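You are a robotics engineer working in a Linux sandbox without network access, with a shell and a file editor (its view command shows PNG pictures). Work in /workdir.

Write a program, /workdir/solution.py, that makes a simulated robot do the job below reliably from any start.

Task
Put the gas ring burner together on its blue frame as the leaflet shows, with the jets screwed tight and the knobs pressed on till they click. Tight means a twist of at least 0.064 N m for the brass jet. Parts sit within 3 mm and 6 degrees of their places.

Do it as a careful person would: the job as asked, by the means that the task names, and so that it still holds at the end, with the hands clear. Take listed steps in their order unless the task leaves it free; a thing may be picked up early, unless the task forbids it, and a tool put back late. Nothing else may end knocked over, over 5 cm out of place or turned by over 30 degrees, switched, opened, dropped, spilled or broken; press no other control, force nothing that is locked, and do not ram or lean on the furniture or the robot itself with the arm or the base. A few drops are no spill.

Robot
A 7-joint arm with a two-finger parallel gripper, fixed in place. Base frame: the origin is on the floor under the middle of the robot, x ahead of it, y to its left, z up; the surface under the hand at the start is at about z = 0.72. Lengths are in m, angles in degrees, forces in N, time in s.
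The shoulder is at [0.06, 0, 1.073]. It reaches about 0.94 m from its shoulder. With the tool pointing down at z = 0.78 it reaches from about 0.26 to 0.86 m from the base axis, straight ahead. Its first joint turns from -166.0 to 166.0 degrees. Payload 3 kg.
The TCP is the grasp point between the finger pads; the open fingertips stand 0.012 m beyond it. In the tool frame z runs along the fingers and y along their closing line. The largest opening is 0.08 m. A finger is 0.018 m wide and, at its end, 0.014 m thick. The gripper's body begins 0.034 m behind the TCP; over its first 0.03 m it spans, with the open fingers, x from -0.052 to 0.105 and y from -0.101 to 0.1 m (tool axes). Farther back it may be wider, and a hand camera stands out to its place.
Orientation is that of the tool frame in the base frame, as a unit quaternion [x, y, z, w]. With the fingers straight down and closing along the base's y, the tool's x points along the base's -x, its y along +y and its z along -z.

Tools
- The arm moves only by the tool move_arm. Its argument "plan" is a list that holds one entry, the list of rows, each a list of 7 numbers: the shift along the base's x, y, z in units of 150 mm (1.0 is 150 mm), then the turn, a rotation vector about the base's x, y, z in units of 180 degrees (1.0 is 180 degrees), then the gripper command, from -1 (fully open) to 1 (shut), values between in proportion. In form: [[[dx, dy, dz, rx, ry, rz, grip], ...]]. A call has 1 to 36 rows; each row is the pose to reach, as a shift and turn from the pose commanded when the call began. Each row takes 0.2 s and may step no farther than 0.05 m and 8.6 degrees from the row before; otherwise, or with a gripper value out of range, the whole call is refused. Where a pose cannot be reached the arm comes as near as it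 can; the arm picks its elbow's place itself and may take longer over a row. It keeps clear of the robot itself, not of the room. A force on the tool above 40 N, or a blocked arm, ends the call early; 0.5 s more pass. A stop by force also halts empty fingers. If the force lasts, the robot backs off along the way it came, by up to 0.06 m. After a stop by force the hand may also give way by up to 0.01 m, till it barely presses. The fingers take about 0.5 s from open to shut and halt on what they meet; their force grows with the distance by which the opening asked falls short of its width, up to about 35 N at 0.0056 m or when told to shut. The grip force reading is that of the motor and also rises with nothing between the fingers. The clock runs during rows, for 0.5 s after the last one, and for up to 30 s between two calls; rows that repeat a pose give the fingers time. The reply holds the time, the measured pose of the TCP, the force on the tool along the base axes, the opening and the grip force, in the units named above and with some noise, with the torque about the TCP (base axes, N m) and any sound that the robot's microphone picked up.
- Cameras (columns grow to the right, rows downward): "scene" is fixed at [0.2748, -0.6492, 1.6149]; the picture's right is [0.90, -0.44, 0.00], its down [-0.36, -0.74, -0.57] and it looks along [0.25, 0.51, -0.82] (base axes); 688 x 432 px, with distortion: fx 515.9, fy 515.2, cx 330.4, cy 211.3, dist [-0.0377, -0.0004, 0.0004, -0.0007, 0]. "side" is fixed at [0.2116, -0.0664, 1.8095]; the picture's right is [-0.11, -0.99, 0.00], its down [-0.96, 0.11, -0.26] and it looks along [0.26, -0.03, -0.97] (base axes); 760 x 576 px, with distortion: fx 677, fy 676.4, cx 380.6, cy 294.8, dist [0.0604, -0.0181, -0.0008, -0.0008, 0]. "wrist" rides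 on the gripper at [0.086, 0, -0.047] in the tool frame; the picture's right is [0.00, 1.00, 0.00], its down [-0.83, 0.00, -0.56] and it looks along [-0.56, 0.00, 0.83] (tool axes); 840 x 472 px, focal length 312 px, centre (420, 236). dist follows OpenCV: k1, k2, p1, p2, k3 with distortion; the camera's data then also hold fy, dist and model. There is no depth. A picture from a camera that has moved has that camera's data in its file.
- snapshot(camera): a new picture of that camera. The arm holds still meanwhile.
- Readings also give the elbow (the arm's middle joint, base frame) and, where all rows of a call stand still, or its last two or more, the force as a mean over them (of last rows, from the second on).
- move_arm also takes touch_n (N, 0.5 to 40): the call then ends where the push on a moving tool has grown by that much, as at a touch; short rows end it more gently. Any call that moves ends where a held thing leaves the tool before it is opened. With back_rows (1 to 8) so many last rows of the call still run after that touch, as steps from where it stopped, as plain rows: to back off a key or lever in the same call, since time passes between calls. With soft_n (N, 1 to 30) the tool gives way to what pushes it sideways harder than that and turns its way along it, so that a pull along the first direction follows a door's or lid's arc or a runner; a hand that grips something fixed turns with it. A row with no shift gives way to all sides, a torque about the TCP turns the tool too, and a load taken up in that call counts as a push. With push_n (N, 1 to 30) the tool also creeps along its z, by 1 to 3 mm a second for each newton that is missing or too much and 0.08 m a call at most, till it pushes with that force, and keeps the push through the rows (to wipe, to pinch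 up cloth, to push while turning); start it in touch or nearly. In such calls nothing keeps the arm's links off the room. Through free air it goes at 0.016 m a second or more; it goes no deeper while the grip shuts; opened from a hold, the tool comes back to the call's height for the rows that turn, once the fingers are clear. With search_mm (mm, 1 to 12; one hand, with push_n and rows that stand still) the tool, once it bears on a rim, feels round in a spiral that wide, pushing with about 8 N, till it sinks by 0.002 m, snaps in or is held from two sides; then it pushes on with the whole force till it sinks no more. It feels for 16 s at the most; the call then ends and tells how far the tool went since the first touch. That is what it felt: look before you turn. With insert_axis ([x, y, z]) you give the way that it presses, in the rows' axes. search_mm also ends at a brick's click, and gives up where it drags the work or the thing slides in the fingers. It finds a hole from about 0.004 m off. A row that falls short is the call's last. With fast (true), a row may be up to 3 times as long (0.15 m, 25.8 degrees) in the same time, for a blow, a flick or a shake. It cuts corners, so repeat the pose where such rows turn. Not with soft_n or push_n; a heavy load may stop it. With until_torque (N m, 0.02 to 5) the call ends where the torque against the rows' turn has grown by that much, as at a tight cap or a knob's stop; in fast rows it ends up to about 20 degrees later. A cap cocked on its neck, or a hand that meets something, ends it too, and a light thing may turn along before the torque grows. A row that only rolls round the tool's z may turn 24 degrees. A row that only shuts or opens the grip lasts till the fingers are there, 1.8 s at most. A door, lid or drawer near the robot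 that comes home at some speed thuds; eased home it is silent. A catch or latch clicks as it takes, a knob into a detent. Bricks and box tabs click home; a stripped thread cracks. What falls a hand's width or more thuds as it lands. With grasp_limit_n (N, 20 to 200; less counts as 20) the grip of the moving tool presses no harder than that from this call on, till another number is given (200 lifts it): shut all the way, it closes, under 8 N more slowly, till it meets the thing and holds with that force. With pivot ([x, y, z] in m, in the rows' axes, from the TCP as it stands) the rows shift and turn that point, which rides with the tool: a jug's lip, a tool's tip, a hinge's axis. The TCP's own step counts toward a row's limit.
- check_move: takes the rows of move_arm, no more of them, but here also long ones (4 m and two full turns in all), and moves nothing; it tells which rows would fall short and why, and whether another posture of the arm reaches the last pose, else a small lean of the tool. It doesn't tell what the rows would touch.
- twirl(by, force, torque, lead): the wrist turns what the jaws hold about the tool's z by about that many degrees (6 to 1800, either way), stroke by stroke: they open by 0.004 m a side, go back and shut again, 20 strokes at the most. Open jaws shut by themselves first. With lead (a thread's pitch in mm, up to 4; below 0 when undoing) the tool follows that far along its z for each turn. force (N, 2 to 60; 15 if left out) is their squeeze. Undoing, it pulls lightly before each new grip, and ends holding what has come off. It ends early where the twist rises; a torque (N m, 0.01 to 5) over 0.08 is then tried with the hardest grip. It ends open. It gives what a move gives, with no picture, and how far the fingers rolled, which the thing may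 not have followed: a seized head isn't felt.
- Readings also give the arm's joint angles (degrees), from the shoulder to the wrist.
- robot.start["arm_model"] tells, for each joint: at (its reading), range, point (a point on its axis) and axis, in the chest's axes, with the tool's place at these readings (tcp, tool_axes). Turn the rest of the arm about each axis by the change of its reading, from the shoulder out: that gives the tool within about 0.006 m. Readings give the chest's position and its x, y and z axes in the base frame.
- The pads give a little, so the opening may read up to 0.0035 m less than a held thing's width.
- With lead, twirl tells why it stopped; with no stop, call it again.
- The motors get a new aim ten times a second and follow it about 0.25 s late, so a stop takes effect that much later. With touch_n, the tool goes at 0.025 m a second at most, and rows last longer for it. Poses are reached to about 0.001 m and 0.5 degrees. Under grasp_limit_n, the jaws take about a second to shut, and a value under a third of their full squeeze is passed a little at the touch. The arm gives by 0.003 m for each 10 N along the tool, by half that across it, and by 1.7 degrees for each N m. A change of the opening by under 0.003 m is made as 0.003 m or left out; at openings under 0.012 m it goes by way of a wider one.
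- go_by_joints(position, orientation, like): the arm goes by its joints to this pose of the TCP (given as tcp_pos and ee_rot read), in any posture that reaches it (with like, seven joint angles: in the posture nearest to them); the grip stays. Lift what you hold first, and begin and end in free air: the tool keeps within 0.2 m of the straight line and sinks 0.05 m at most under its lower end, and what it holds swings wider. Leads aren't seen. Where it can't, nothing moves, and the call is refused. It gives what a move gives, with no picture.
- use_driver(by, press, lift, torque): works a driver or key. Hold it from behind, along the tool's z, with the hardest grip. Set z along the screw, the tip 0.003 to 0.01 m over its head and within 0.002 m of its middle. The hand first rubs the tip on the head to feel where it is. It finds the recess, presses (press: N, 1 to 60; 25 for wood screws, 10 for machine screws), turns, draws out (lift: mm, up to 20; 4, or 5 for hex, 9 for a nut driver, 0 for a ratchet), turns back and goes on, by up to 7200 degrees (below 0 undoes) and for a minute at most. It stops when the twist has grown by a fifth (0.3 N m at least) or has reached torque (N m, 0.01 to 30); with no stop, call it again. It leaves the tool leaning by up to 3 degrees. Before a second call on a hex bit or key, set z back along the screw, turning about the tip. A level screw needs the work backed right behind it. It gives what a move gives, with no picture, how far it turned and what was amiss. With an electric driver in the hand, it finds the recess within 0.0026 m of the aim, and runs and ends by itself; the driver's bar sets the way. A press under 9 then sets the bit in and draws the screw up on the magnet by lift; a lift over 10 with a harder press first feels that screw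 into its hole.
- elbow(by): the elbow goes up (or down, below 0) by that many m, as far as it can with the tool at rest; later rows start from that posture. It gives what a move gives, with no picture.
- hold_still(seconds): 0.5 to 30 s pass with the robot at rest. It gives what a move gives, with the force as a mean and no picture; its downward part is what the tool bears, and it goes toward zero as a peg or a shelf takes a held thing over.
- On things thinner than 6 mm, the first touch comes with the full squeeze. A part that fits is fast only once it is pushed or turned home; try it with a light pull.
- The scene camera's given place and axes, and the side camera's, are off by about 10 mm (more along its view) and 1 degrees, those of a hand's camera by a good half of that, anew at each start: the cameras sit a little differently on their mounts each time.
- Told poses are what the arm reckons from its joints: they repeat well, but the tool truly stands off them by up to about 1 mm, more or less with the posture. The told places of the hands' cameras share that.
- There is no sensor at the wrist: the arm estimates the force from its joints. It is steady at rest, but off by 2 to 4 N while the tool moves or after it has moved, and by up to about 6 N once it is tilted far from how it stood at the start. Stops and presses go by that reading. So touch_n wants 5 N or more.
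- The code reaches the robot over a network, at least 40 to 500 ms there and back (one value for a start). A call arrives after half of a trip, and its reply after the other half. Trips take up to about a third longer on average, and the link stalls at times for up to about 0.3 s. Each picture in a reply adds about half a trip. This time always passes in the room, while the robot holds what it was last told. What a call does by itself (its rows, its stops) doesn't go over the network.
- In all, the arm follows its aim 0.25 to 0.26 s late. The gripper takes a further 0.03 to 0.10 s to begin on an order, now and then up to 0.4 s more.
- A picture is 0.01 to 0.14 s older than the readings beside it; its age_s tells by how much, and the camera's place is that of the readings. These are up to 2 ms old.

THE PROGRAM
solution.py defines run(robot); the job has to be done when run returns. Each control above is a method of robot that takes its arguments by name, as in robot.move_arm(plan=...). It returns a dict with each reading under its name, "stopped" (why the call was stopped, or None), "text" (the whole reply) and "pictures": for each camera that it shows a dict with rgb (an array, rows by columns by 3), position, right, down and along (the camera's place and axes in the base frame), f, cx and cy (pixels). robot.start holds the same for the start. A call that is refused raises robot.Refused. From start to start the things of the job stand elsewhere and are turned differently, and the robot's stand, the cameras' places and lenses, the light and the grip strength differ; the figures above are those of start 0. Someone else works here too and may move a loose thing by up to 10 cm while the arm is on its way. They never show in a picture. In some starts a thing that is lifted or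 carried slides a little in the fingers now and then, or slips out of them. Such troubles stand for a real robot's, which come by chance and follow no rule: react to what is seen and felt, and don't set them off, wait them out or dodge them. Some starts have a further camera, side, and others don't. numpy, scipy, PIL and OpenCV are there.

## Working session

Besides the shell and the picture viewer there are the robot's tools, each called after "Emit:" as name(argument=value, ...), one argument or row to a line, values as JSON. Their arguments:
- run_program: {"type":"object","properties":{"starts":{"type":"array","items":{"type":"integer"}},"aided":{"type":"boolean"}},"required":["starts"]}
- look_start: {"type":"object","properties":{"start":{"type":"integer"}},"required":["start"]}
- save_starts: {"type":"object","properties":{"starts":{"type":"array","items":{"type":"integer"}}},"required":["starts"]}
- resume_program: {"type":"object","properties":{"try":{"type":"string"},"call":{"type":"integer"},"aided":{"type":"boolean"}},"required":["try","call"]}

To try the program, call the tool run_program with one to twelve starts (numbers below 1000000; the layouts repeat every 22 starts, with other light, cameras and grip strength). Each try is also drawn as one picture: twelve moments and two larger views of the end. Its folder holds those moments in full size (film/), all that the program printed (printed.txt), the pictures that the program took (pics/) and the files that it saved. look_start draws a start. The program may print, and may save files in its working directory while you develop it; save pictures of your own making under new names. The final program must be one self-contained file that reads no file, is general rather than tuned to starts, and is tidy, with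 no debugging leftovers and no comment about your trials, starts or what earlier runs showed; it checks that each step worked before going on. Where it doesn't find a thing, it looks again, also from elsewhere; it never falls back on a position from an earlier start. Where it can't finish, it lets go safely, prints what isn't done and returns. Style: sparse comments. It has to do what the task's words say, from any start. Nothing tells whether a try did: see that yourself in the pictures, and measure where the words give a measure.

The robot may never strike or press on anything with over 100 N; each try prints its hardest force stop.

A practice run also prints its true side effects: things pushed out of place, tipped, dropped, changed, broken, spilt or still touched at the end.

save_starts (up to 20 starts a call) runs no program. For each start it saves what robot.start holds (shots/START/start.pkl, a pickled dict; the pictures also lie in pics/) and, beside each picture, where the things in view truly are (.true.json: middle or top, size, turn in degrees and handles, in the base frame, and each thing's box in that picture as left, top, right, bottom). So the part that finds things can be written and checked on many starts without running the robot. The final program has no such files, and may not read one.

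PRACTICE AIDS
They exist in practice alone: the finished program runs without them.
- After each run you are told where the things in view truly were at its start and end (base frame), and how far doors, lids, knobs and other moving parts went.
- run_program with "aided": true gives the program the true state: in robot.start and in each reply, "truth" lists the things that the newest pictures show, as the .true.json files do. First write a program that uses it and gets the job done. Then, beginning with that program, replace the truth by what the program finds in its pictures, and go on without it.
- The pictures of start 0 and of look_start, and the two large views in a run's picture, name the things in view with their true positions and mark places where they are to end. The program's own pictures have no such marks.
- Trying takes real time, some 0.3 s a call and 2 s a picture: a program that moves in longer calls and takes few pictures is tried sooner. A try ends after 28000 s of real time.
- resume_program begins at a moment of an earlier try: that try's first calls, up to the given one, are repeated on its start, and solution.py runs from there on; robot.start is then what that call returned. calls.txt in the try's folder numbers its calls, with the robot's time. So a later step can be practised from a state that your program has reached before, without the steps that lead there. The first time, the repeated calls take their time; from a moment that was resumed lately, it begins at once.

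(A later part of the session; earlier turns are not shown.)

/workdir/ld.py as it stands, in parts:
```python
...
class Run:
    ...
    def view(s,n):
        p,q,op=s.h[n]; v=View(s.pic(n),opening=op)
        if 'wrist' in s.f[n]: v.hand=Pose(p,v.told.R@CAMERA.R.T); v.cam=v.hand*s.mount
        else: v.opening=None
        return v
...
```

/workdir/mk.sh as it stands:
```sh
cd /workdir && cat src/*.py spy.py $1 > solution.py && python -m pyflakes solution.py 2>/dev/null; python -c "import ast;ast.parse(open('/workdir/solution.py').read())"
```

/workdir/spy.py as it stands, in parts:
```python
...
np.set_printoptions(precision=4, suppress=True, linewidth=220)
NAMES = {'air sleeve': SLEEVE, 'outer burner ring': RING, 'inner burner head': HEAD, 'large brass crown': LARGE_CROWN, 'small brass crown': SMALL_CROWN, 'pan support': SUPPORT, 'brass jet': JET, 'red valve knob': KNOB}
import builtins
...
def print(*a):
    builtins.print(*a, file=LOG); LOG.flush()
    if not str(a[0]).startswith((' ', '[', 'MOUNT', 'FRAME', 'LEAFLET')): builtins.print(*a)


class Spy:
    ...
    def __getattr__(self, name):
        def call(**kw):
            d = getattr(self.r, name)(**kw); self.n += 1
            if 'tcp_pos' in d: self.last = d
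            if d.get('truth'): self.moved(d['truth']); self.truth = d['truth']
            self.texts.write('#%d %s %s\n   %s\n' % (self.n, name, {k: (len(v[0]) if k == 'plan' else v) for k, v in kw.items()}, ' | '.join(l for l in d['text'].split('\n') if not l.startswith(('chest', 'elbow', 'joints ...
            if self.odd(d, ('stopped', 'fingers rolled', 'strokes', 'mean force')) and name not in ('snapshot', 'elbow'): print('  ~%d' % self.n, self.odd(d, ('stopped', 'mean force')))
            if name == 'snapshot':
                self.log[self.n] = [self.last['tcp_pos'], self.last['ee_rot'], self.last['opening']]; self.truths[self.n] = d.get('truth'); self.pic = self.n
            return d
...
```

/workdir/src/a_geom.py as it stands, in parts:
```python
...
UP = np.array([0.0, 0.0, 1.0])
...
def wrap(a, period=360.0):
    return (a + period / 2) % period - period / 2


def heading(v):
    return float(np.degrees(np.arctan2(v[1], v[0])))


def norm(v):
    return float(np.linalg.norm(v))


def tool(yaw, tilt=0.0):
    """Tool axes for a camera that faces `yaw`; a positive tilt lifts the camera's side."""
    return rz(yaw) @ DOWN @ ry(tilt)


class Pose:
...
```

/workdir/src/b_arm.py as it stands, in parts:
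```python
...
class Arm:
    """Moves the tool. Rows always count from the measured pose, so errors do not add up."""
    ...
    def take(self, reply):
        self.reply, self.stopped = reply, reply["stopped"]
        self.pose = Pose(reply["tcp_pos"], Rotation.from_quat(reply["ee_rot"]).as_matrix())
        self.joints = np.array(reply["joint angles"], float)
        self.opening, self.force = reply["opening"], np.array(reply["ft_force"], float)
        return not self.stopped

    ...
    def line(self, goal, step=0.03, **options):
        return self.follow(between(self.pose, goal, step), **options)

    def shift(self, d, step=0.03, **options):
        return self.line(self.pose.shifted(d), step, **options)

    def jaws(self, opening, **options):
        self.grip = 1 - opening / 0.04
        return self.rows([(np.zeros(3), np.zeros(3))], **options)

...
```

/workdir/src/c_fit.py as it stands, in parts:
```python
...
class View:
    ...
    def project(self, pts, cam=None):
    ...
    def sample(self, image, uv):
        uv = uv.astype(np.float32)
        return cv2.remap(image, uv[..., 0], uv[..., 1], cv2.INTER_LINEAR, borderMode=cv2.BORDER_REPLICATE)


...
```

View /workdir/v/m.png

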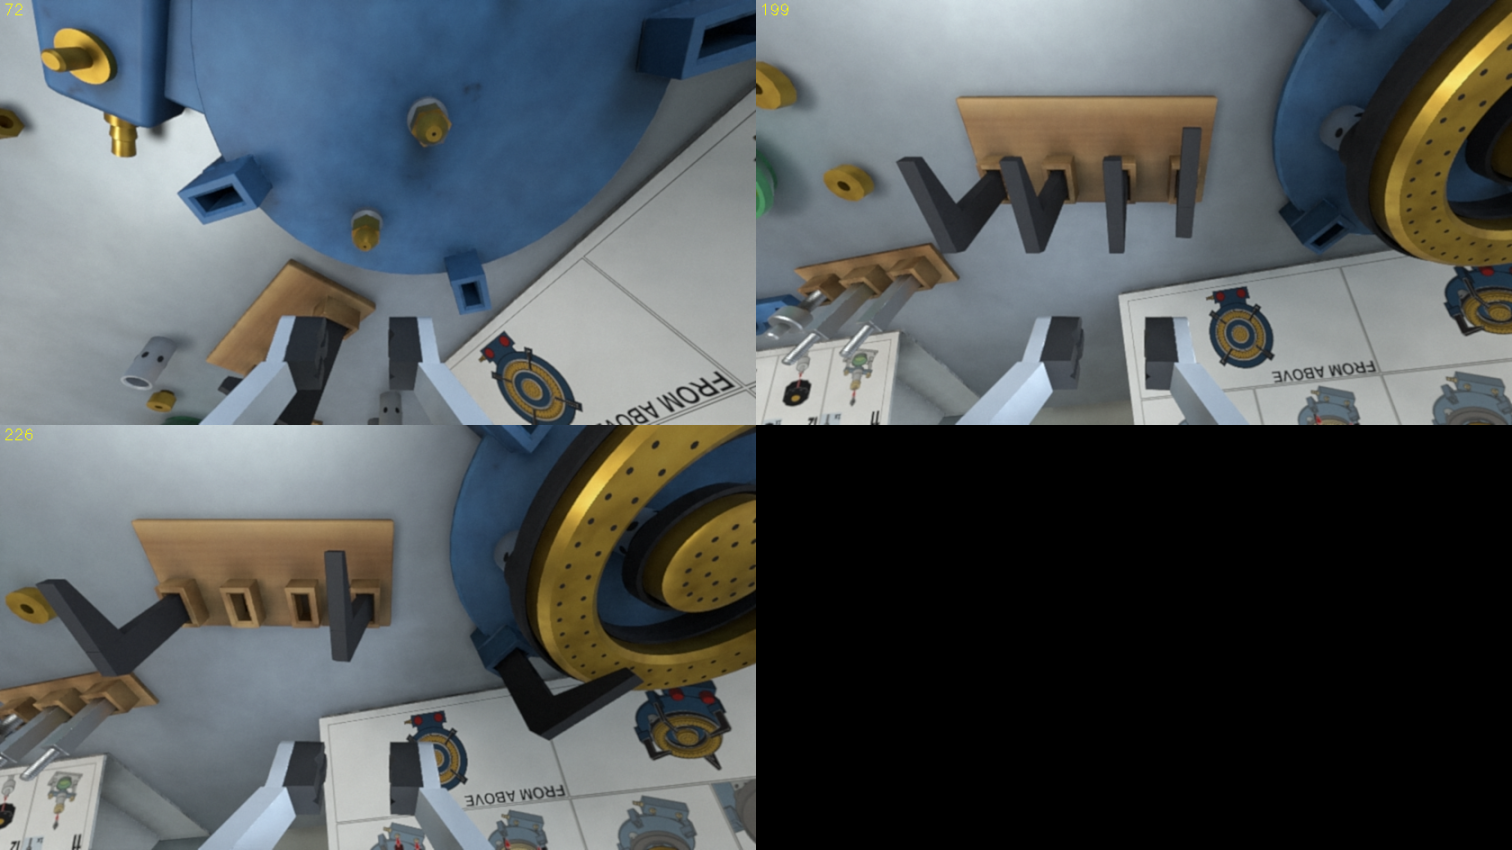

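```bash
cd /workdir; cat > x3.py <<'E'


def run(robot):
    arm = Arm(robot)
    def yaw(): return wrap(heading(arm.pose.R[:, 1]) - 90)
    def say(tag):
        d = arm.reply; t = d.get('truth') or []
        js = [x for x in t if x['name'] == 'brass jet' and norm(np.subtract(x['centre'], arm.pose.p)[:2]) < .01]
        ss = [x for x in t if x['name'] == 'pan support' and x['centre'][1] > -.11]
        builtins.print(tag, 't %.1f yaw %.0f z %.1f' % (d['clock'], yaw(), arm.pose.p[2] * 1e3), np.round(arm.pose.p[:2], 4), d.get('fingers rolled'), d.get('strokes'), [l for l in d['text'].split('\n') if l.startswith(('heard', 'stopped'))], [(x['yaw'], x['centre'][2]) for x in js], [(x['centre'], x['tilt']) for x in ss])
    say('start')
    arm.jaws(0.024); p = arm.pose.p.copy()
    arm.shift(0.05 * UP); arm.line(Pose(arm.pose.p, tool(-45))); arm.line(Pose(p, tool(-45)))
    say('ready')
    for by in [30, 60] + [90] * 18:
        arm.take(robot.twirl(by=by, force=20, torque=0.08, lead=1.0)); say('tw %d' % by)
        arm.grip = 1 - arm.opening / 0.04
        if arm.stopped: break
    for tq in (0.08, 0.1, 0.12, 0.16, 0.2, 0.25, 0.3, 0.4, 0.6):
        arm.line(Pose(arm.pose.p, tool(-60)))
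        arm.take(robot.twirl(by=50, force=20, torque=tq, lead=1.0)); say('tq %.2f' % tq)
        arm.grip = 1 - arm.opening / 0.04
E
sh mk.sh x3.py
```

```text
(no output)
```

Emit:
resume_program(
  try="010_start15",
  call=67,
  aided=true,
)

```text
start 15: the program ran to its end; ended at 612 s after 40 calls; force stops 0; side effects: none; picture: runs/011_start15/film.png
truly, at the start (base frame, m): air sleeve middle [0.801, -0.293, 0.738], turned 143.0 degrees; air sleeve middle [0.541, -0.231, 0.738], turned 144.0 degrees; air sleeve middle [0.784, -0.222, 0.738], turned 54.0 degrees; outer burner ring middle [0.409, 0.289, 0.732], turned 167.0 degrees; inner burner head middle [0.689, 0.227, 0.732], turned 68.0 degrees; large brass crown middle [0.721, 0.509, 0.728], turned 1.0 degrees; small brass crown middle [0.584, 0.308, 0.728], turned 172.0 degrees; pan support middle [0.652, -0.088, 0.768], turned -13.0 degrees; pan support middle [0.643, -0.131, 0.768], turned -13.0 degrees; pan support middle [0.633, -0.173, 0.768], turned -13.0 degrees; pan support middle [0.623, -0.216, 0.768], turned -13.0 degrees; brass jet middle [0.44, 0.05, 0.727], turned -128.0 degrees; brass jet middle [0.451, -0.037, 0.727], turned -143.0 degrees; brass jet middle [0.422, -0.153, 0.727], turned -42.0 degrees; red valve knob middle [0.634, 0.381, 0.731], turned -177.0 degrees; red valve knob middle [0.38, 0.504, 0.731], turned -95.0 degrees
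truly, at the end (base frame, m): air sleeve middle [0.801, -0.293, 0.738], turned 143.0 degrees; air sleeve middle [0.541, -0.231, 0.738], turned 144.0 degrees; air sleeve middle [0.784, -0.222, 0.738], turned 54.0 degrees; outer burner ring middle [0.409, 0.289, 0.732], turned 167.0 degrees; inner burner head middle [0.689, 0.227, 0.732], turned 68.0 degrees; large brass crown middle [0.721, 0.509, 0.728], turned 1.0 degrees; small brass crown middle [0.584, 0.308, 0.728], turned 172.0 degrees; pan support middle [0.652, -0.088, 0.768], turned -13.0 degrees; pan support middle [0.643, -0.131, 0.768], turned -13.0 degrees; pan support middle [0.633, -0.173, 0.768], turned -13.0 degrees; pan support middle [0.623, -0.216, 0.768], turned -13.0 degrees; brass jet middle [0.649, 0.07, 0.757], turned 9.0 degrees; brass jet middle [0.451, -0.037, 0.727], turned -143.0 degrees; brass jet middle [0.649, 0.007, 0.757], turned -165.0 degrees; red valve knob middle [0.634, 0.381, 0.731], turned -177.0 degrees; red valve knob middle [0.38, 0.504, 0.731], turned -95.0 degrees
yaw -105 z 763.9 [0.6502 0.0067] 90.0 2 [] [(16.0, 0.759)] [([0.652, -0.088, 0.768], 0)]
tw 90 t 344.4 yaw -135 z 763.5 [0.6506 0.0075] 90.0 2 [] [(-73.0, 0.759)] [([0.652, -0.088, 0.768], 0)]
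tw 90 t 362.9 yaw -105 z 763.1 [0.6504 0.0076] 90.0 2 [] [(-163.0, 0.759)] [([0.652, -0.088, 0.768], 0)]
tw 90 t 376.1 yaw -135 z 762.7 [0.6486 0.0069] 90.0 2 [] [(107.0, 0.758)] [([0.652, -0.088, 0.768], 0)]
tw 90 t 394.6 yaw -106 z 763.1 [0.6499 0.0072] 90.0 2 [] [(17.0, 0.758)] [([0.652, -0.088, 0.768], 0)]
tw 90 t 407.8 yaw -136 z 762.6 [0.6503 0.0074] 90.0 2 [] [(-72.0, 0.758)] [([0.652, -0.088, 0.768], 0)]
tw 90 t 426.7 yaw -106 z 761.7 [0.65   0.0069] 90.0 2 [] [(-161.0, 0.758)] [([0.652, -0.088, 0.768], 0)]
tw 90 t 439.8 yaw -135 z 761.5 [0.6504 0.0072] 90.0 2 [] [(110.0, 0.757)] [([0.652, -0.088, 0.768], 0)]
tw 90 t 459.0 yaw -106 z 761.0 [0.65  0.007] 90.0 2 [] [(22.0, 0.757)] [([0.652, -0.088, 0.768], 0)]
tw 90 t 471.8 yaw -135 z 761.0 [0.6494 0.0064] 90.0 2 [] [(-66.0, 0.757)] [([0.652, -0.088, 0.768], 0)]
tw 90 t 491.0 yaw -106 z 761.2 [0.649  0.0073] 90.0 2 [] [(-135.0, 0.757)] [([0.652, -0.088, 0.768], 0)]
tw 90 t 507.7 yaw -123 z 761.5 [0.6498 0.007 ] 11.0 2 ['stopped: the twist at the wrist rose to the torque asked for'] [(-153.0, 0.757)] [([0.652, -0.088, 0.768], 0)]
tq 0.08 t 521.6 yaw -67 z 761.5 [0.6497 0.0069] 2.0 2 ['stopped: the twist at the wrist rose to the torque asked for'] [(-157.0, 0.757)] [([0.652, -0.088, 0.768], 0)]
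tq 0.10 t 534.1 yaw -71 z 761.0 [0.6497 0.0068] 2.0 2 ['stopped: the twist at the wrist rose to the torque asked for'] [(-162.0, 0.757)] [([0.652, -0.088, 0.768], 0)]
tq 0.12 t 546.7 yaw -76 z 760.9 [0.6496 0.0072] 12.0 2 ['stopped: the twist at the wrist rose to the torque asked for'] [(-165.0, 0.757)] [([0.652, -0.088, 0.768], 0)]
tq 0.16 t 559.2 yaw -77 z 761.0 [0.6496 0.0067] 12.0 2 ['stopped: the twist at the wrist rose to the torque asked for'] [(-165.0, 0.757)] [([0.652, -0.088, 0.768], 0)]
tq 0.20 t 574.5 yaw -117 z 761.1 [0.6494 0.0067] 50.0 2 [] [(-165.0, 0.757)] [([0.652, -0.088, 0.768], 0)]
tq 0.25 t 584.2 yaw -110 z 761.1 [0.6495 0.0067] 50.0 1 [] [(-165.0, 0.757)] [([0.652, -0.088, 0.768], 0)]
tq 0.30 t 593.4 yaw -110 z 761.1 [0.6494 0.0067] 50.0 1 [] [(-165.0, 0.757)] [([0.652, -0.088, 0.768], 0)]
tq 0.40 t 602.8 yaw -110 z 761.1 [0.6494 0.0066] 50.0 1 [] [(-165.0, 0.757)] [([0.652, -0.088, 0.768], 0)]
tq 0.60 t 611.9 yaw -110 z 761.2 [0.6491 0.0064] 50.0 1 [] [(-165.0, 0.757)] [([0.652, -0.088, 0.768], 0)]
```

```bash
cd /workdir; head -12 runs/011_start15/printed.txt | cut -c1-150; grep -A1 "^#4[0-4] " runs/010_start15/texts.txt | grep -o "^#.*\|clock[^|]*\|ee_rot[^|]*\|joint angles[^|]*" | paste - - - -
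```

```text
start t 230.7 yaw 45 z 766.4 [0.6504 0.0075] None None ["stopped in row 4: the force on the tool changed by as much as was asked; the commanded pose n
ready t 238.1 yaw -45 z 766.2 [0.65   0.0078] None None [] [(-165.0, 0.761)] [([0.652, -0.088, 0.768], 0)]
tw 30 t 243.2 yaw -75 z 766.1 [0.65   0.0077] 30.0 1 [] [(166.0, 0.761)] [([0.652, -0.088, 0.768], 0)]
tw 60 t 249.3 yaw -135 z 766.0 [0.6505 0.0076] 60.0 1 [] [(105.0, 0.76)] [([0.652, -0.088, 0.768], 0)]
tw 90 t 268.4 yaw -105 z 765.2 [0.6504 0.0075] 90.0 2 [] [(15.0, 0.76)] [([0.652, -0.088, 0.768], 0)]
tw 90 t 281.3 yaw -135 z 764.8 [0.6501 0.0071] 90.0 2 [] [(-74.0, 0.76)] [([0.652, -0.088, 0.768], 0)]
tw 90 t 300.1 yaw -105 z 763.6 [0.6501 0.0066] 90.0 2 [] [(-165.0, 0.76)] [([0.652, -0.088, 0.768], 0)]
tw 90 t 312.4 yaw -135 z 763.4 [0.6499 0.0064] 90.0 2 [] [(106.0, 0.759)] [([0.652, -0.088, 0.768], 0)]
tw 90 t 331.5 yaw -105 z 763.9 [0.6502 0.0067] 90.0 2 [] [(16.0, 0.759)] [([0.652, -0.088, 0.768], 0)]
tw 90 t 344.4 yaw -135 z 763.5 [0.6506 0.0075] 90.0 2 [] [(-73.0, 0.759)] [([0.652, -0.088, 0.768], 0)]
tw 90 t 362.9 yaw -105 z 763.1 [0.6504 0.0076] 90.0 2 [] [(-163.0, 0.759)] [([0.652, -0.088, 0.768], 0)]
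tw 90 t 376.1 yaw -135 z 762.7 [0.6486 0.0069] 90.0 2 [] [(107.0, 0.758)] [([0.652, -0.088, 0.768], 0)]
#40 move_arm {'plan': 3}	clock: 79.0 	ee_rot: [-0.258, 0.966, 0.001, -0.003] 	joint angles: [2.7, 35.9, 3.7, 115.8, -4.4, 28.8, -20.3]
#41 move_arm {'plan': 5, 'touch_n': 7}	clock: 80.3 	ee_rot: [-0.258, 0.966, 0.001, -0.003] 	joint angles: [2.8, 37.0, 3.6, 115.5, -4.6, 28.0, -20.1] 
#42 twirl {'by': 720, 'force': 20, 'torque': 0.08, 'lead': 1.0}	clock: 131.9 	ee_rot: [-0.253, 0.967, 0.006, -0.003] 	joint angles: [1.1, 37.5, 5.3, 115.1, -5.8, 28.2, -18.9] 
#43 move_arm {'plan': 3, 'touch_n': 8}	clock: 133.0 	ee_rot: [-0.253, 0.967, 0.006, -0.003] 	joint angles: [1.1, 37.5, 5.3, 115.1, -5.8, 28.2, -18.9]
#44 twirl {'by': 720, 'force': 20, 'torque': 0.08, 'lead': 1.0}	clock: 190.6 	ee_rot: [-0.335, 0.942, 0.003, -0.005] 	joint angles: [-1.0, 37.9, 7.2, 114.8, -8.9, 28.5, -26.5] 
```

```bash
cd /workdir; python ld.py 009_start0 60 137 178 183 191 196 204 209 217 222 287 293 -c 3 -s 1.0 --crop 170 60 670 400 -g 1.3
```

```text
(no output)
```

View /workdir/v/m.png

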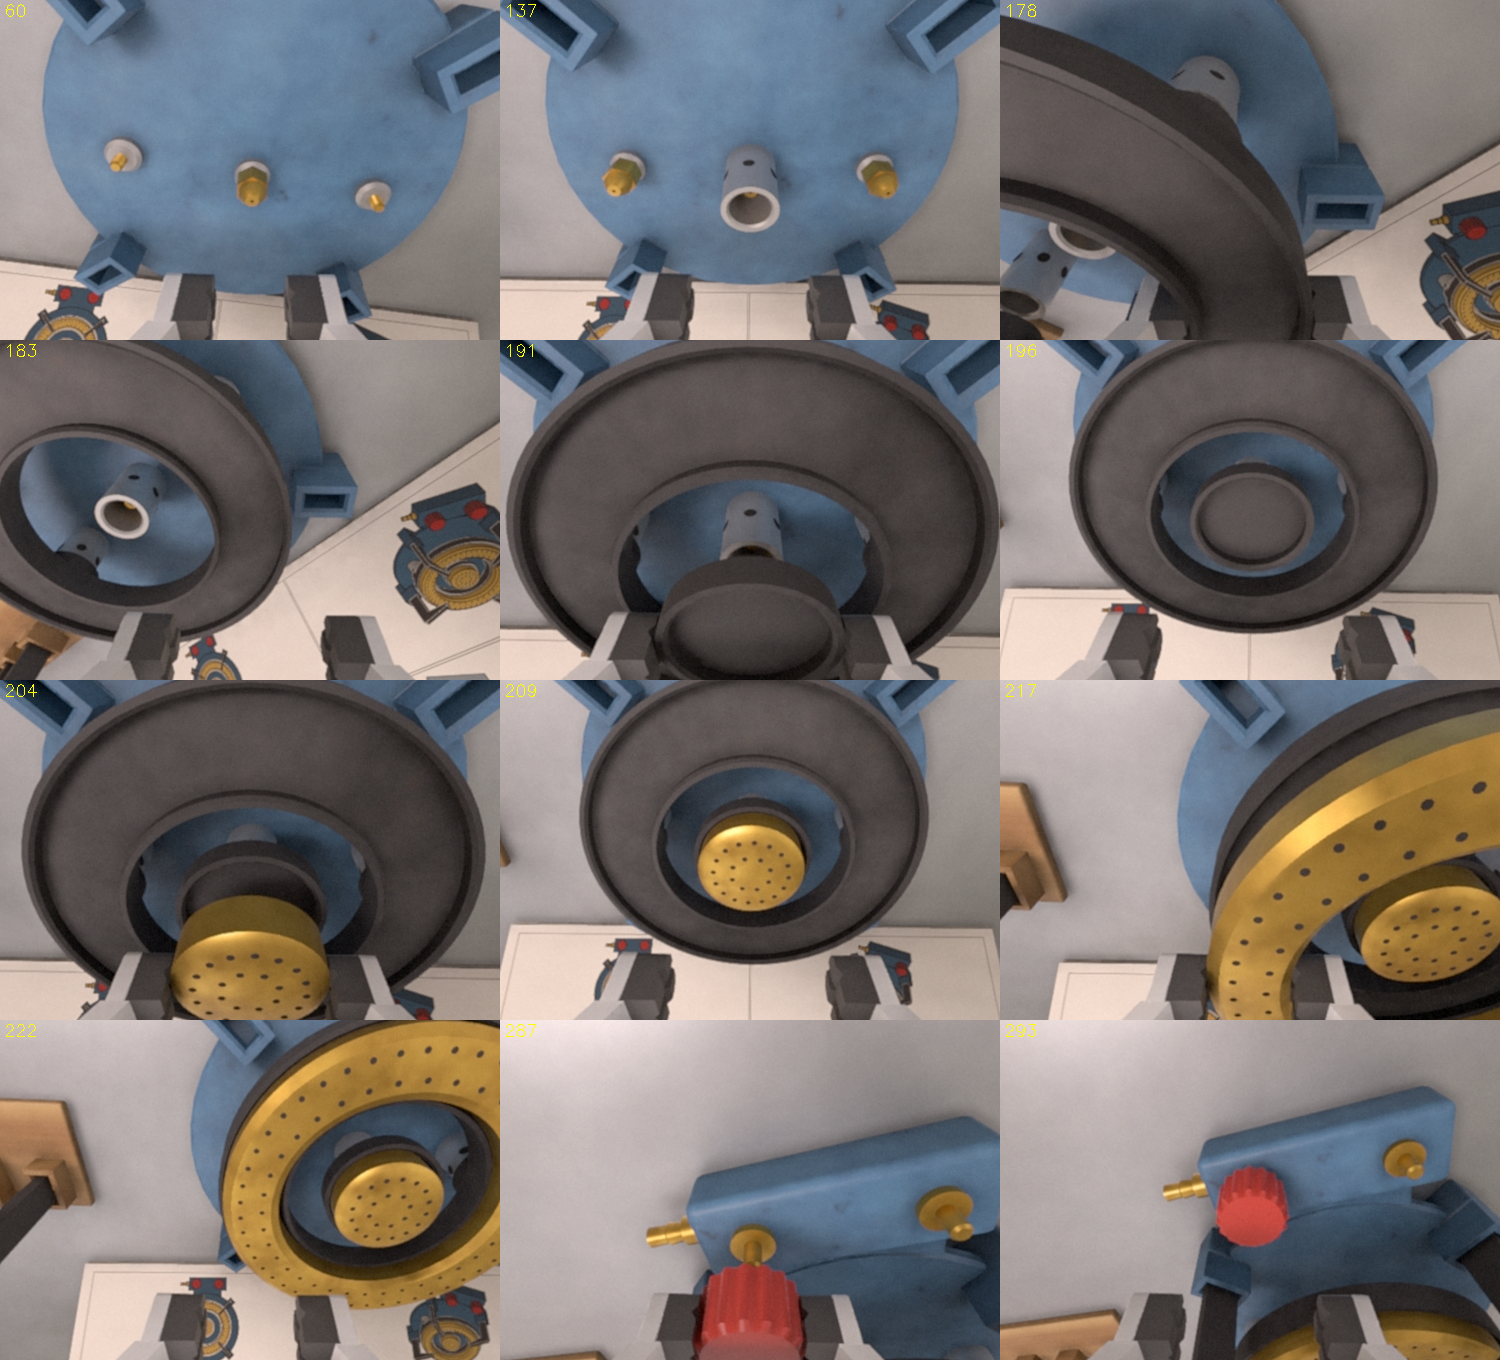

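```bash
cd /workdir; cat > s1.py <<'E'
from ld import *
r=Run('009_start0'); ims=[]
for n,c in ((126,(0.399,-0.197,.72)),(139,(0.398,-0.26,.72)),(152,(0.409,-0.386,.72)),(111,(0.409,-0.386,.72)),(183,(.65,-.18,.742)),(47,(0.399,-0.197,.72))):
    v=r.view(n); a,z=np.meshgrid(np.radians(np.arange(0,360,1.0)),np.linspace(.036,0,166))
    P=np.stack([.0125*np.cos(a),.0125*np.sin(a),z],-1)+np.array(c)-[0,.0008,0]
    im=v.sample(v.rgb,v.project(P)); N=np.stack([np.cos(a),np.sin(a),0*a],-1)
    im[np.sum((v.cam.p-P)*N,-1)<0]=0
    im=(np.clip(im*1.5,0,1)*255).astype(np.uint8)[...,::-1].copy()
    for k in range(0,37,6): cv2.putText(im,str(k),(0,int(165-k*165/36)),0,.35,(0,255,255))
    ims.append(im)
    uv=v.project(np.array(c)+[0,0,.018]).astype(int); f=cv2.imread(r.f[n]); f=cv2.copyMakeBorder(f,60,60,60,60,0)
    ims.append(cv2.resize(f[uv[1]:uv[1]+120,uv[0]:uv[0]+120],(166,166)))
cv2.imwrite('v/m.png',cv2.resize(np.vstack([np.hstack(ims[i:i+4]) for i in (0,4,8)]),None,fx=1.4,fy=1.4))
E
python s1.py
```

```text
Traceback (most recent call last):
  File "/workdir/s1.py", line 12, in <module>
    ims.append(cv2.resize(f[uv[1]:uv[1]+120,uv[0]:uv[0]+120],(166,166)))
               ~~~~~~~~~~^^^^^^^^^^^^^^^^^^^^^^^^^^^^^^^^^^^^^^^^^^^^^^
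cv2.error: OpenCV(4.12.0) /io/opencv/modules/imgproc/src/resize.cpp:4208: error: (-215:Assertion failed) !ssize.empty() in function 'resize'
```

View /workdir/v/m.png

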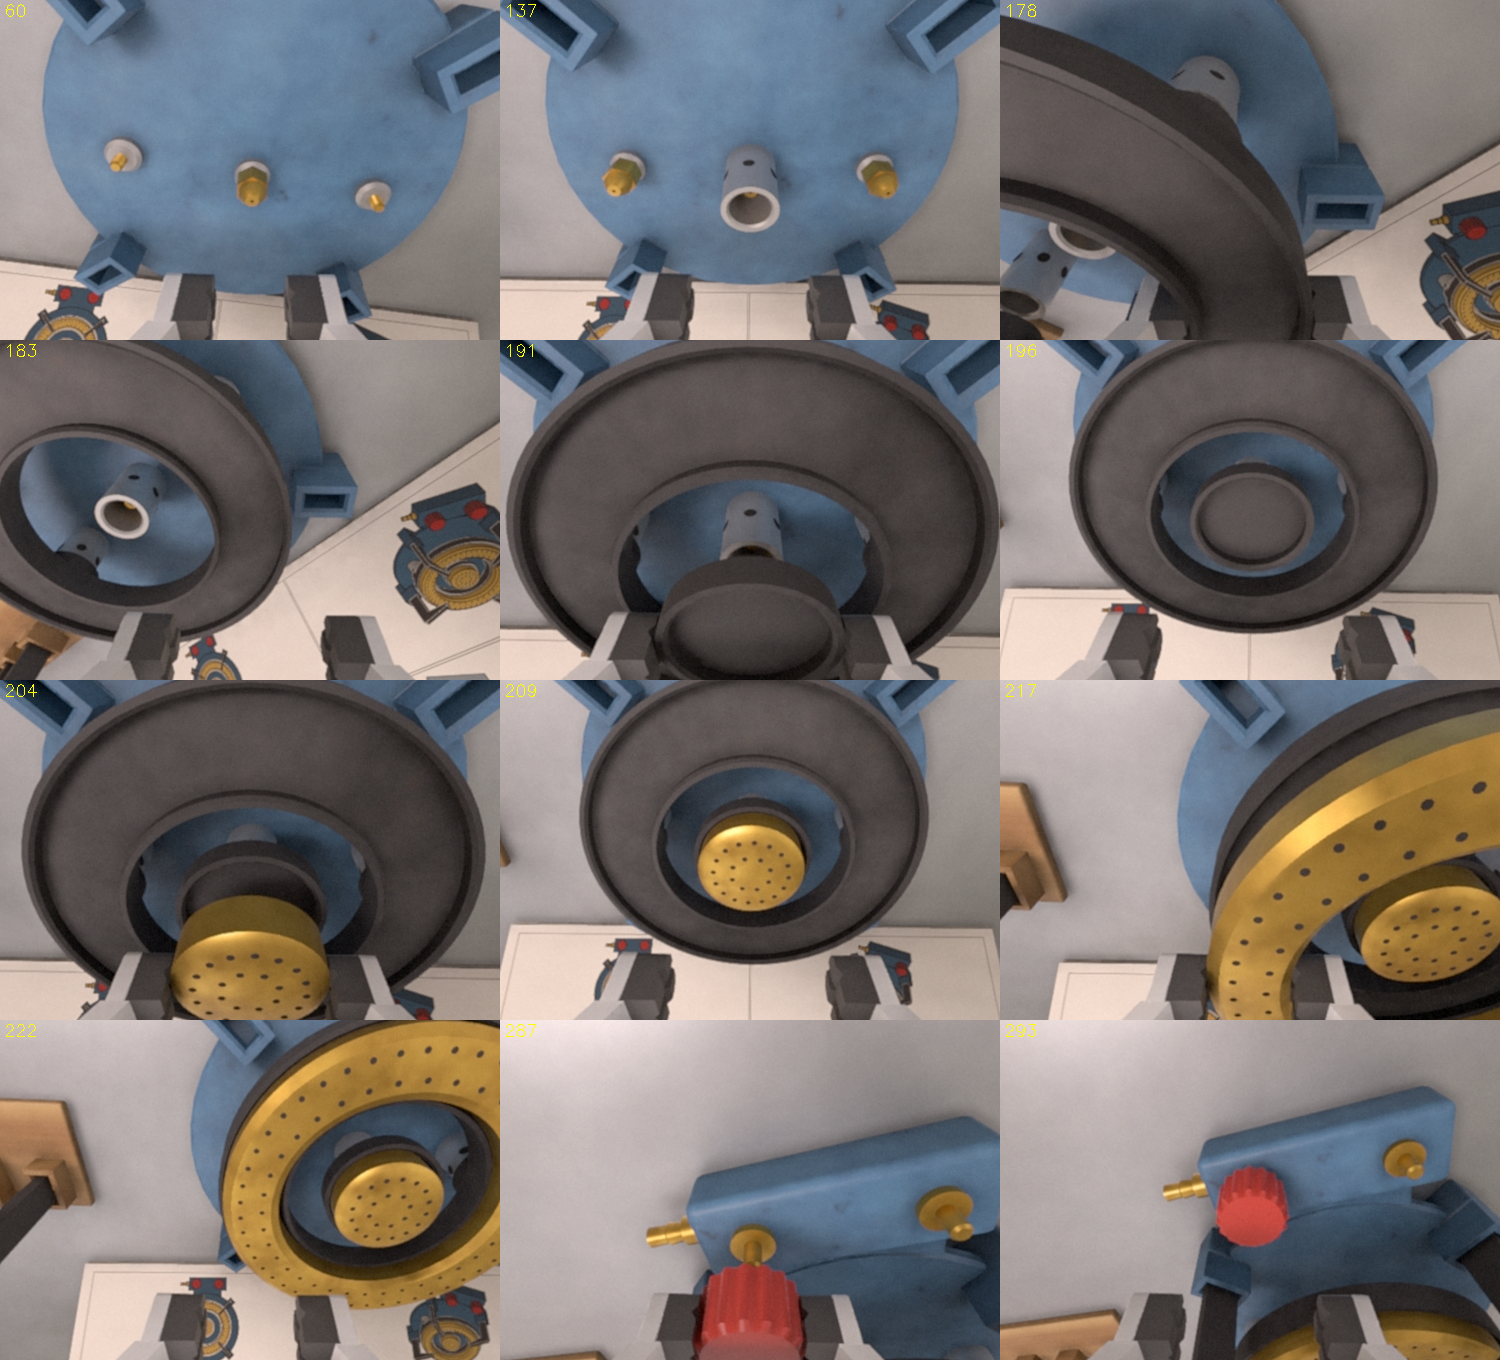

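```bash
cd /workdir; ls; wc -l src/*.py spy.py; cat mk.sh ed.py; cat src/a_geom.py src/b_arm.py
```

```text
d1.py
d2.py
dev.py
e1.py
e2.py
e3.py
ed.py
f1.py
f2.py
f3.py
f4.py
frames.pkl
g1.py
g2.py
h1.py
l1.py
l2.py
ld.py
lf.py
lib0.py
m1.py
m2.py
m3.py
m4.py
m5.py
m6.py
m7.py
m8.py
mk.sh
mont.py
p1.py
p2.py
p3.py
p4.py
p4x.py
p5.py
p6.py
pics
runs
s1.py
shots
solution.py
spy.py
src
st.py
st2.py
start0
t_meas.py
tr.py
tri.py
v
x1.py
x2.py
x3.py
   95 src/a_geom.py
  120 src/b_arm.py
  195 src/c_fit.py
  161 src/d_shapes.py
  173 src/e_bench.py
   92 src/f2_maps.py
   81 src/f3_search.py
  172 src/f_eyes.py
   75 src/g_grasps.py
   91 src/h_survey.py
  164 src/i_handle.py
  160 src/j_job.py
   67 spy.py
 1646 total
cd /workdir && cat src/*.py spy.py $1 > solution.py && python -m pyflakes solution.py 2>/dev/null; python -c "import ast;ast.parse(open('/workdir/solution.py').read())"
def sub(f,a,b):
    f='/workdir/src/'+f; s=open(f).read(); assert s.count(a)==1,(f,a,s.count(a)); open(f,'w').write(s.replace(a,b))
def cut(f,a,b,new):
    f='/workdir/src/'+f; s=open(f).read(); i=s.index(a); j=s.index(b,i) if b else len(s); open(f,'w').write(s[:i]+new+s[j:])
"""Assembles the gas ring burner on its blue frame, in the order of the leaflet."""
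import itertools
from collections import Counter

import cv2
import numpy as np
from scipy.ndimage import median_filter
from scipy.spatial.transform import Rotation

DEBUG = True
MM = 1e-3
TABLE = 0.72
UP = np.array([0.0, 0.0, 1.0])
DOWN = np.diag([-1.0, 1.0, -1.0])


class Trouble(Exception):
    """A step did not work out; it may be tried again."""


def rot(vec):
    return cv2.Rodrigues(np.radians(np.asarray(vec, float)))[0]


def rotvec(R):
    return Rotation.from_matrix(R).as_rotvec(degrees=True)


def rx(a):
    return rot([a, 0, 0])


def ry(a):
    return rot([0, a, 0])


def rz(a):
    return rot([0, 0, a])


def wrap(a, period=360.0):
    return (a + period / 2) % period - period / 2


def heading(v):
    return float(np.degrees(np.arctan2(v[1], v[0])))


def norm(v):
    return float(np.linalg.norm(v))


def tool(yaw, tilt=0.0):
    """Tool axes for a camera that faces `yaw`; a positive tilt lifts the camera's side."""
    return rz(yaw) @ DOWN @ ry(tilt)


class Pose:
    def __init__(self, p=(0, 0, 0), R=None):
        self.p = np.array(p, float)
        self.R = np.eye(3) if R is None else np.array(R, float)

    def __call__(self, pts):
        return np.asarray(pts, float) @ self.R.T + self.p

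    def __mul__(self, other):
        return Pose(self(other.p), self.R @ other.R)

    def inv(self):
        return Pose(-self.R.T @ self.p, self.R.T)

    def shifted(self, d):
        return Pose(self.p + d, self.R)

    def raised(self, h):
        return self.shifted(h * UP)

    @property
    def yaw(self):
        return heading(self.R[:, 0])

    @property
    def lean(self):
        return float(np.degrees(np.arccos(np.clip(self.R[2, 2], -1, 1))))


def lathe(*profile, at=(0, 0), n=32):
    """Corners of a convex turned shape from (radius, height) pairs in mm."""
    a = np.arange(n) * 2 * np.pi / n
    rings = [np.c_[at[0] + r * np.cos(a), at[1] + r * np.sin(a), np.full(n, z)] for r, z in profile]
    return np.vstack(rings) * MM


def block(xs, ys, zs):
    return np.array(list(itertools.product(xs, ys, zs)), float) * MM


# ---------------------------------------------------------------- the arm

class Chain:
    """The arm's kinematics, with the elbow kept upright."""

    def __init__(self, start):
        model = start["arm_model"]
        chest = Pose(start["chest position"], np.array(start["chest axes"]).T)
        self.at, self.range = np.array(model["at"]), np.array(model["range"])
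        self.points, self.axes = chest(model["point"]), np.array(model["axis"]) @ chest.R.T
        self.tcp = chest * Pose(model["tcp"], np.array(model["tool_axes"]).T)
        self.shoulder = self.points[0]

    def forward(self, q):
        R, p, points, axes = np.eye(3), np.zeros(3), [], []
        for point, axis, turn in zip(self.points, self.axes, q - self.at):
            points.append(R @ point + p)
            axes.append(R @ axis)
            R = R @ rot(axis * turn)
            p = points[-1] - R @ point
        return Pose(p, R) * self.tcp, np.array(points), np.array(axes)

    def solve(self, pose, near=None, margin=5.0):
        """Joint angles for a tool pose, or None."""
        if near is None:
            q = np.array([heading(pose.p - self.shoulder), 20, 0, 110, 0, 50, 0.0])
            q[6] = q[0] - heading(pose.R[:, 1]) + 90
        else:
            q = np.array(near, float)
            q[2] = 0
        free = [0, 1, 3, 4, 5, 6]
        for _ in range(25):
            at, points, axes = self.forward(q)
            miss = np.r_[pose.p - at.p, 0.3 * cv2.Rodrigues(pose.R @ at.R.T)[0].ravel()]
            if norm(miss) < 3e-4:
                if near is None:
                    q[6] = wrap(q[6] - self.range[6].mean()) + self.range[6].mean()
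                within = np.all(q > self.range[:, 0] + margin) and np.all(q < self.range[:, 1] - margin)
                return q if within and q[3] > 36 else None
            J = np.c_[np.cross(axes, at.p - points), 0.3 * axes].T[:, free]
            step = np.degrees(np.linalg.solve(J.T @ J + 1e-4 * np.eye(6), J.T @ miss))
            q[free] += step * min(1, 30 / np.abs(step).max())
        return None

    def balls(self, q):
        """Middles and radii of balls that cover the elbow, the forearm and the wrist."""
        at, points, _ = self.forward(q)
        flange = at([0, 0, -0.15])
        forearm = np.linspace(points[3], points[4], 6)
        return np.vstack([forearm, points[6] + 0.09 * (points[6] - at.p) / norm(points[6] - at.p), flange]), \
            np.r_[np.full(6, 0.085), 0.07, 0.05]


class Arm:
    """Moves the tool. Rows always count from the measured pose, so errors do not add up."""

    def __init__(self, robot):
        self.robot, self.chain = robot, Chain(robot.start)
        self.take(robot.start)
        self.grip = 1 - self.opening / 0.04

    def take(self, reply):
        self.reply, self.stopped = reply, reply["stopped"]
        self.pose = Pose(reply["tcp_pos"], Rotation.from_quat(reply["ee_rot"]).as_matrix())
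        self.joints = np.array(reply["joint angles"], float)
        self.opening, self.force = reply["opening"], np.array(reply["ft_force"], float)
        return not self.stopped

    def rows(self, moves, **options):
        """Runs (shift, turn) rows; True if nothing stopped them."""
        grip = float(np.clip(self.grip, -1, 1))
        plan = [[*map(float, np.divide(shift, 0.15)), *map(float, np.divide(turn, 180)), grip] for shift, turn in moves]
        return self.take(self.robot.move_arm(plan=[plan], **options))

    def follow(self, path, settle=2, **options):
        path = list(path) + [path[-1]] * settle
        origin = self.pose
        while path:
            moves = []
            while path and len(moves) < 36 and (len(moves) < 2 or norm(moves[-1][1]) < 110):
                pose = path.pop(0)
                moves.append((pose.p - origin.p, rotvec(pose.R @ origin.R.T)))
            if not self.rows(moves, **options):
                return False
            origin = pose
        return True

    def line(self, goal, step=0.03, **options):
        return self.follow(between(self.pose, goal, step), **options)

    def shift(self, d, step=0.03, **options):
        return self.line(self.pose.shifted(d), step, **options)

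    def jaws(self, opening, **options):
        self.grip = 1 - opening / 0.04
        return self.rows([(np.zeros(3), np.zeros(3))], **options)

    def rest(self, seconds=0.5):
        self.take(self.robot.hold_still(seconds=seconds))


def between(a, b, step=0.03, turn=6.5):
    """Evenly spaced poses on the straight way from a to b, without a."""
    vec = rotvec(b.R @ a.R.T)
    n = int(max(norm(b.p - a.p) / step, norm(vec) / turn)) + 1
    return [Pose(a.p + (b.p - a.p) * t, rot(vec * t) @ a.R) for t in np.arange(1, n + 1) / n]


def swing(a, b, axis, spin, step=0.03, turn=6.0):
    """Poses from a to b on an arc round the upright `axis`, with the tool turning by about `spin` degrees."""
    ra, rb = norm((a.p - axis)[:2]), norm((b.p - axis)[:2])
    start = heading(a.p - axis)
    sweep = wrap(heading(b.p - axis) - start)
    rest = rotvec(rz(-spin) @ b.R @ a.R.T)
    way = np.hypot(np.radians(sweep) * max(ra, rb), np.hypot(rb - ra, b.p[2] - a.p[2]))
    n = int(max(way / step, (abs(spin) + norm(rest)) / turn)) + 1
    return [Pose([*(axis + rz(start + sweep * t)[:, 0] * (ra + (rb - ra) * t))[:2], a.p[2] + (b.p[2] - a.p[2]) * t],
                 rz(spin * t) @ rot(rest * t) @ a.R) for t in np.arange(1, n + 1) / n]
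```

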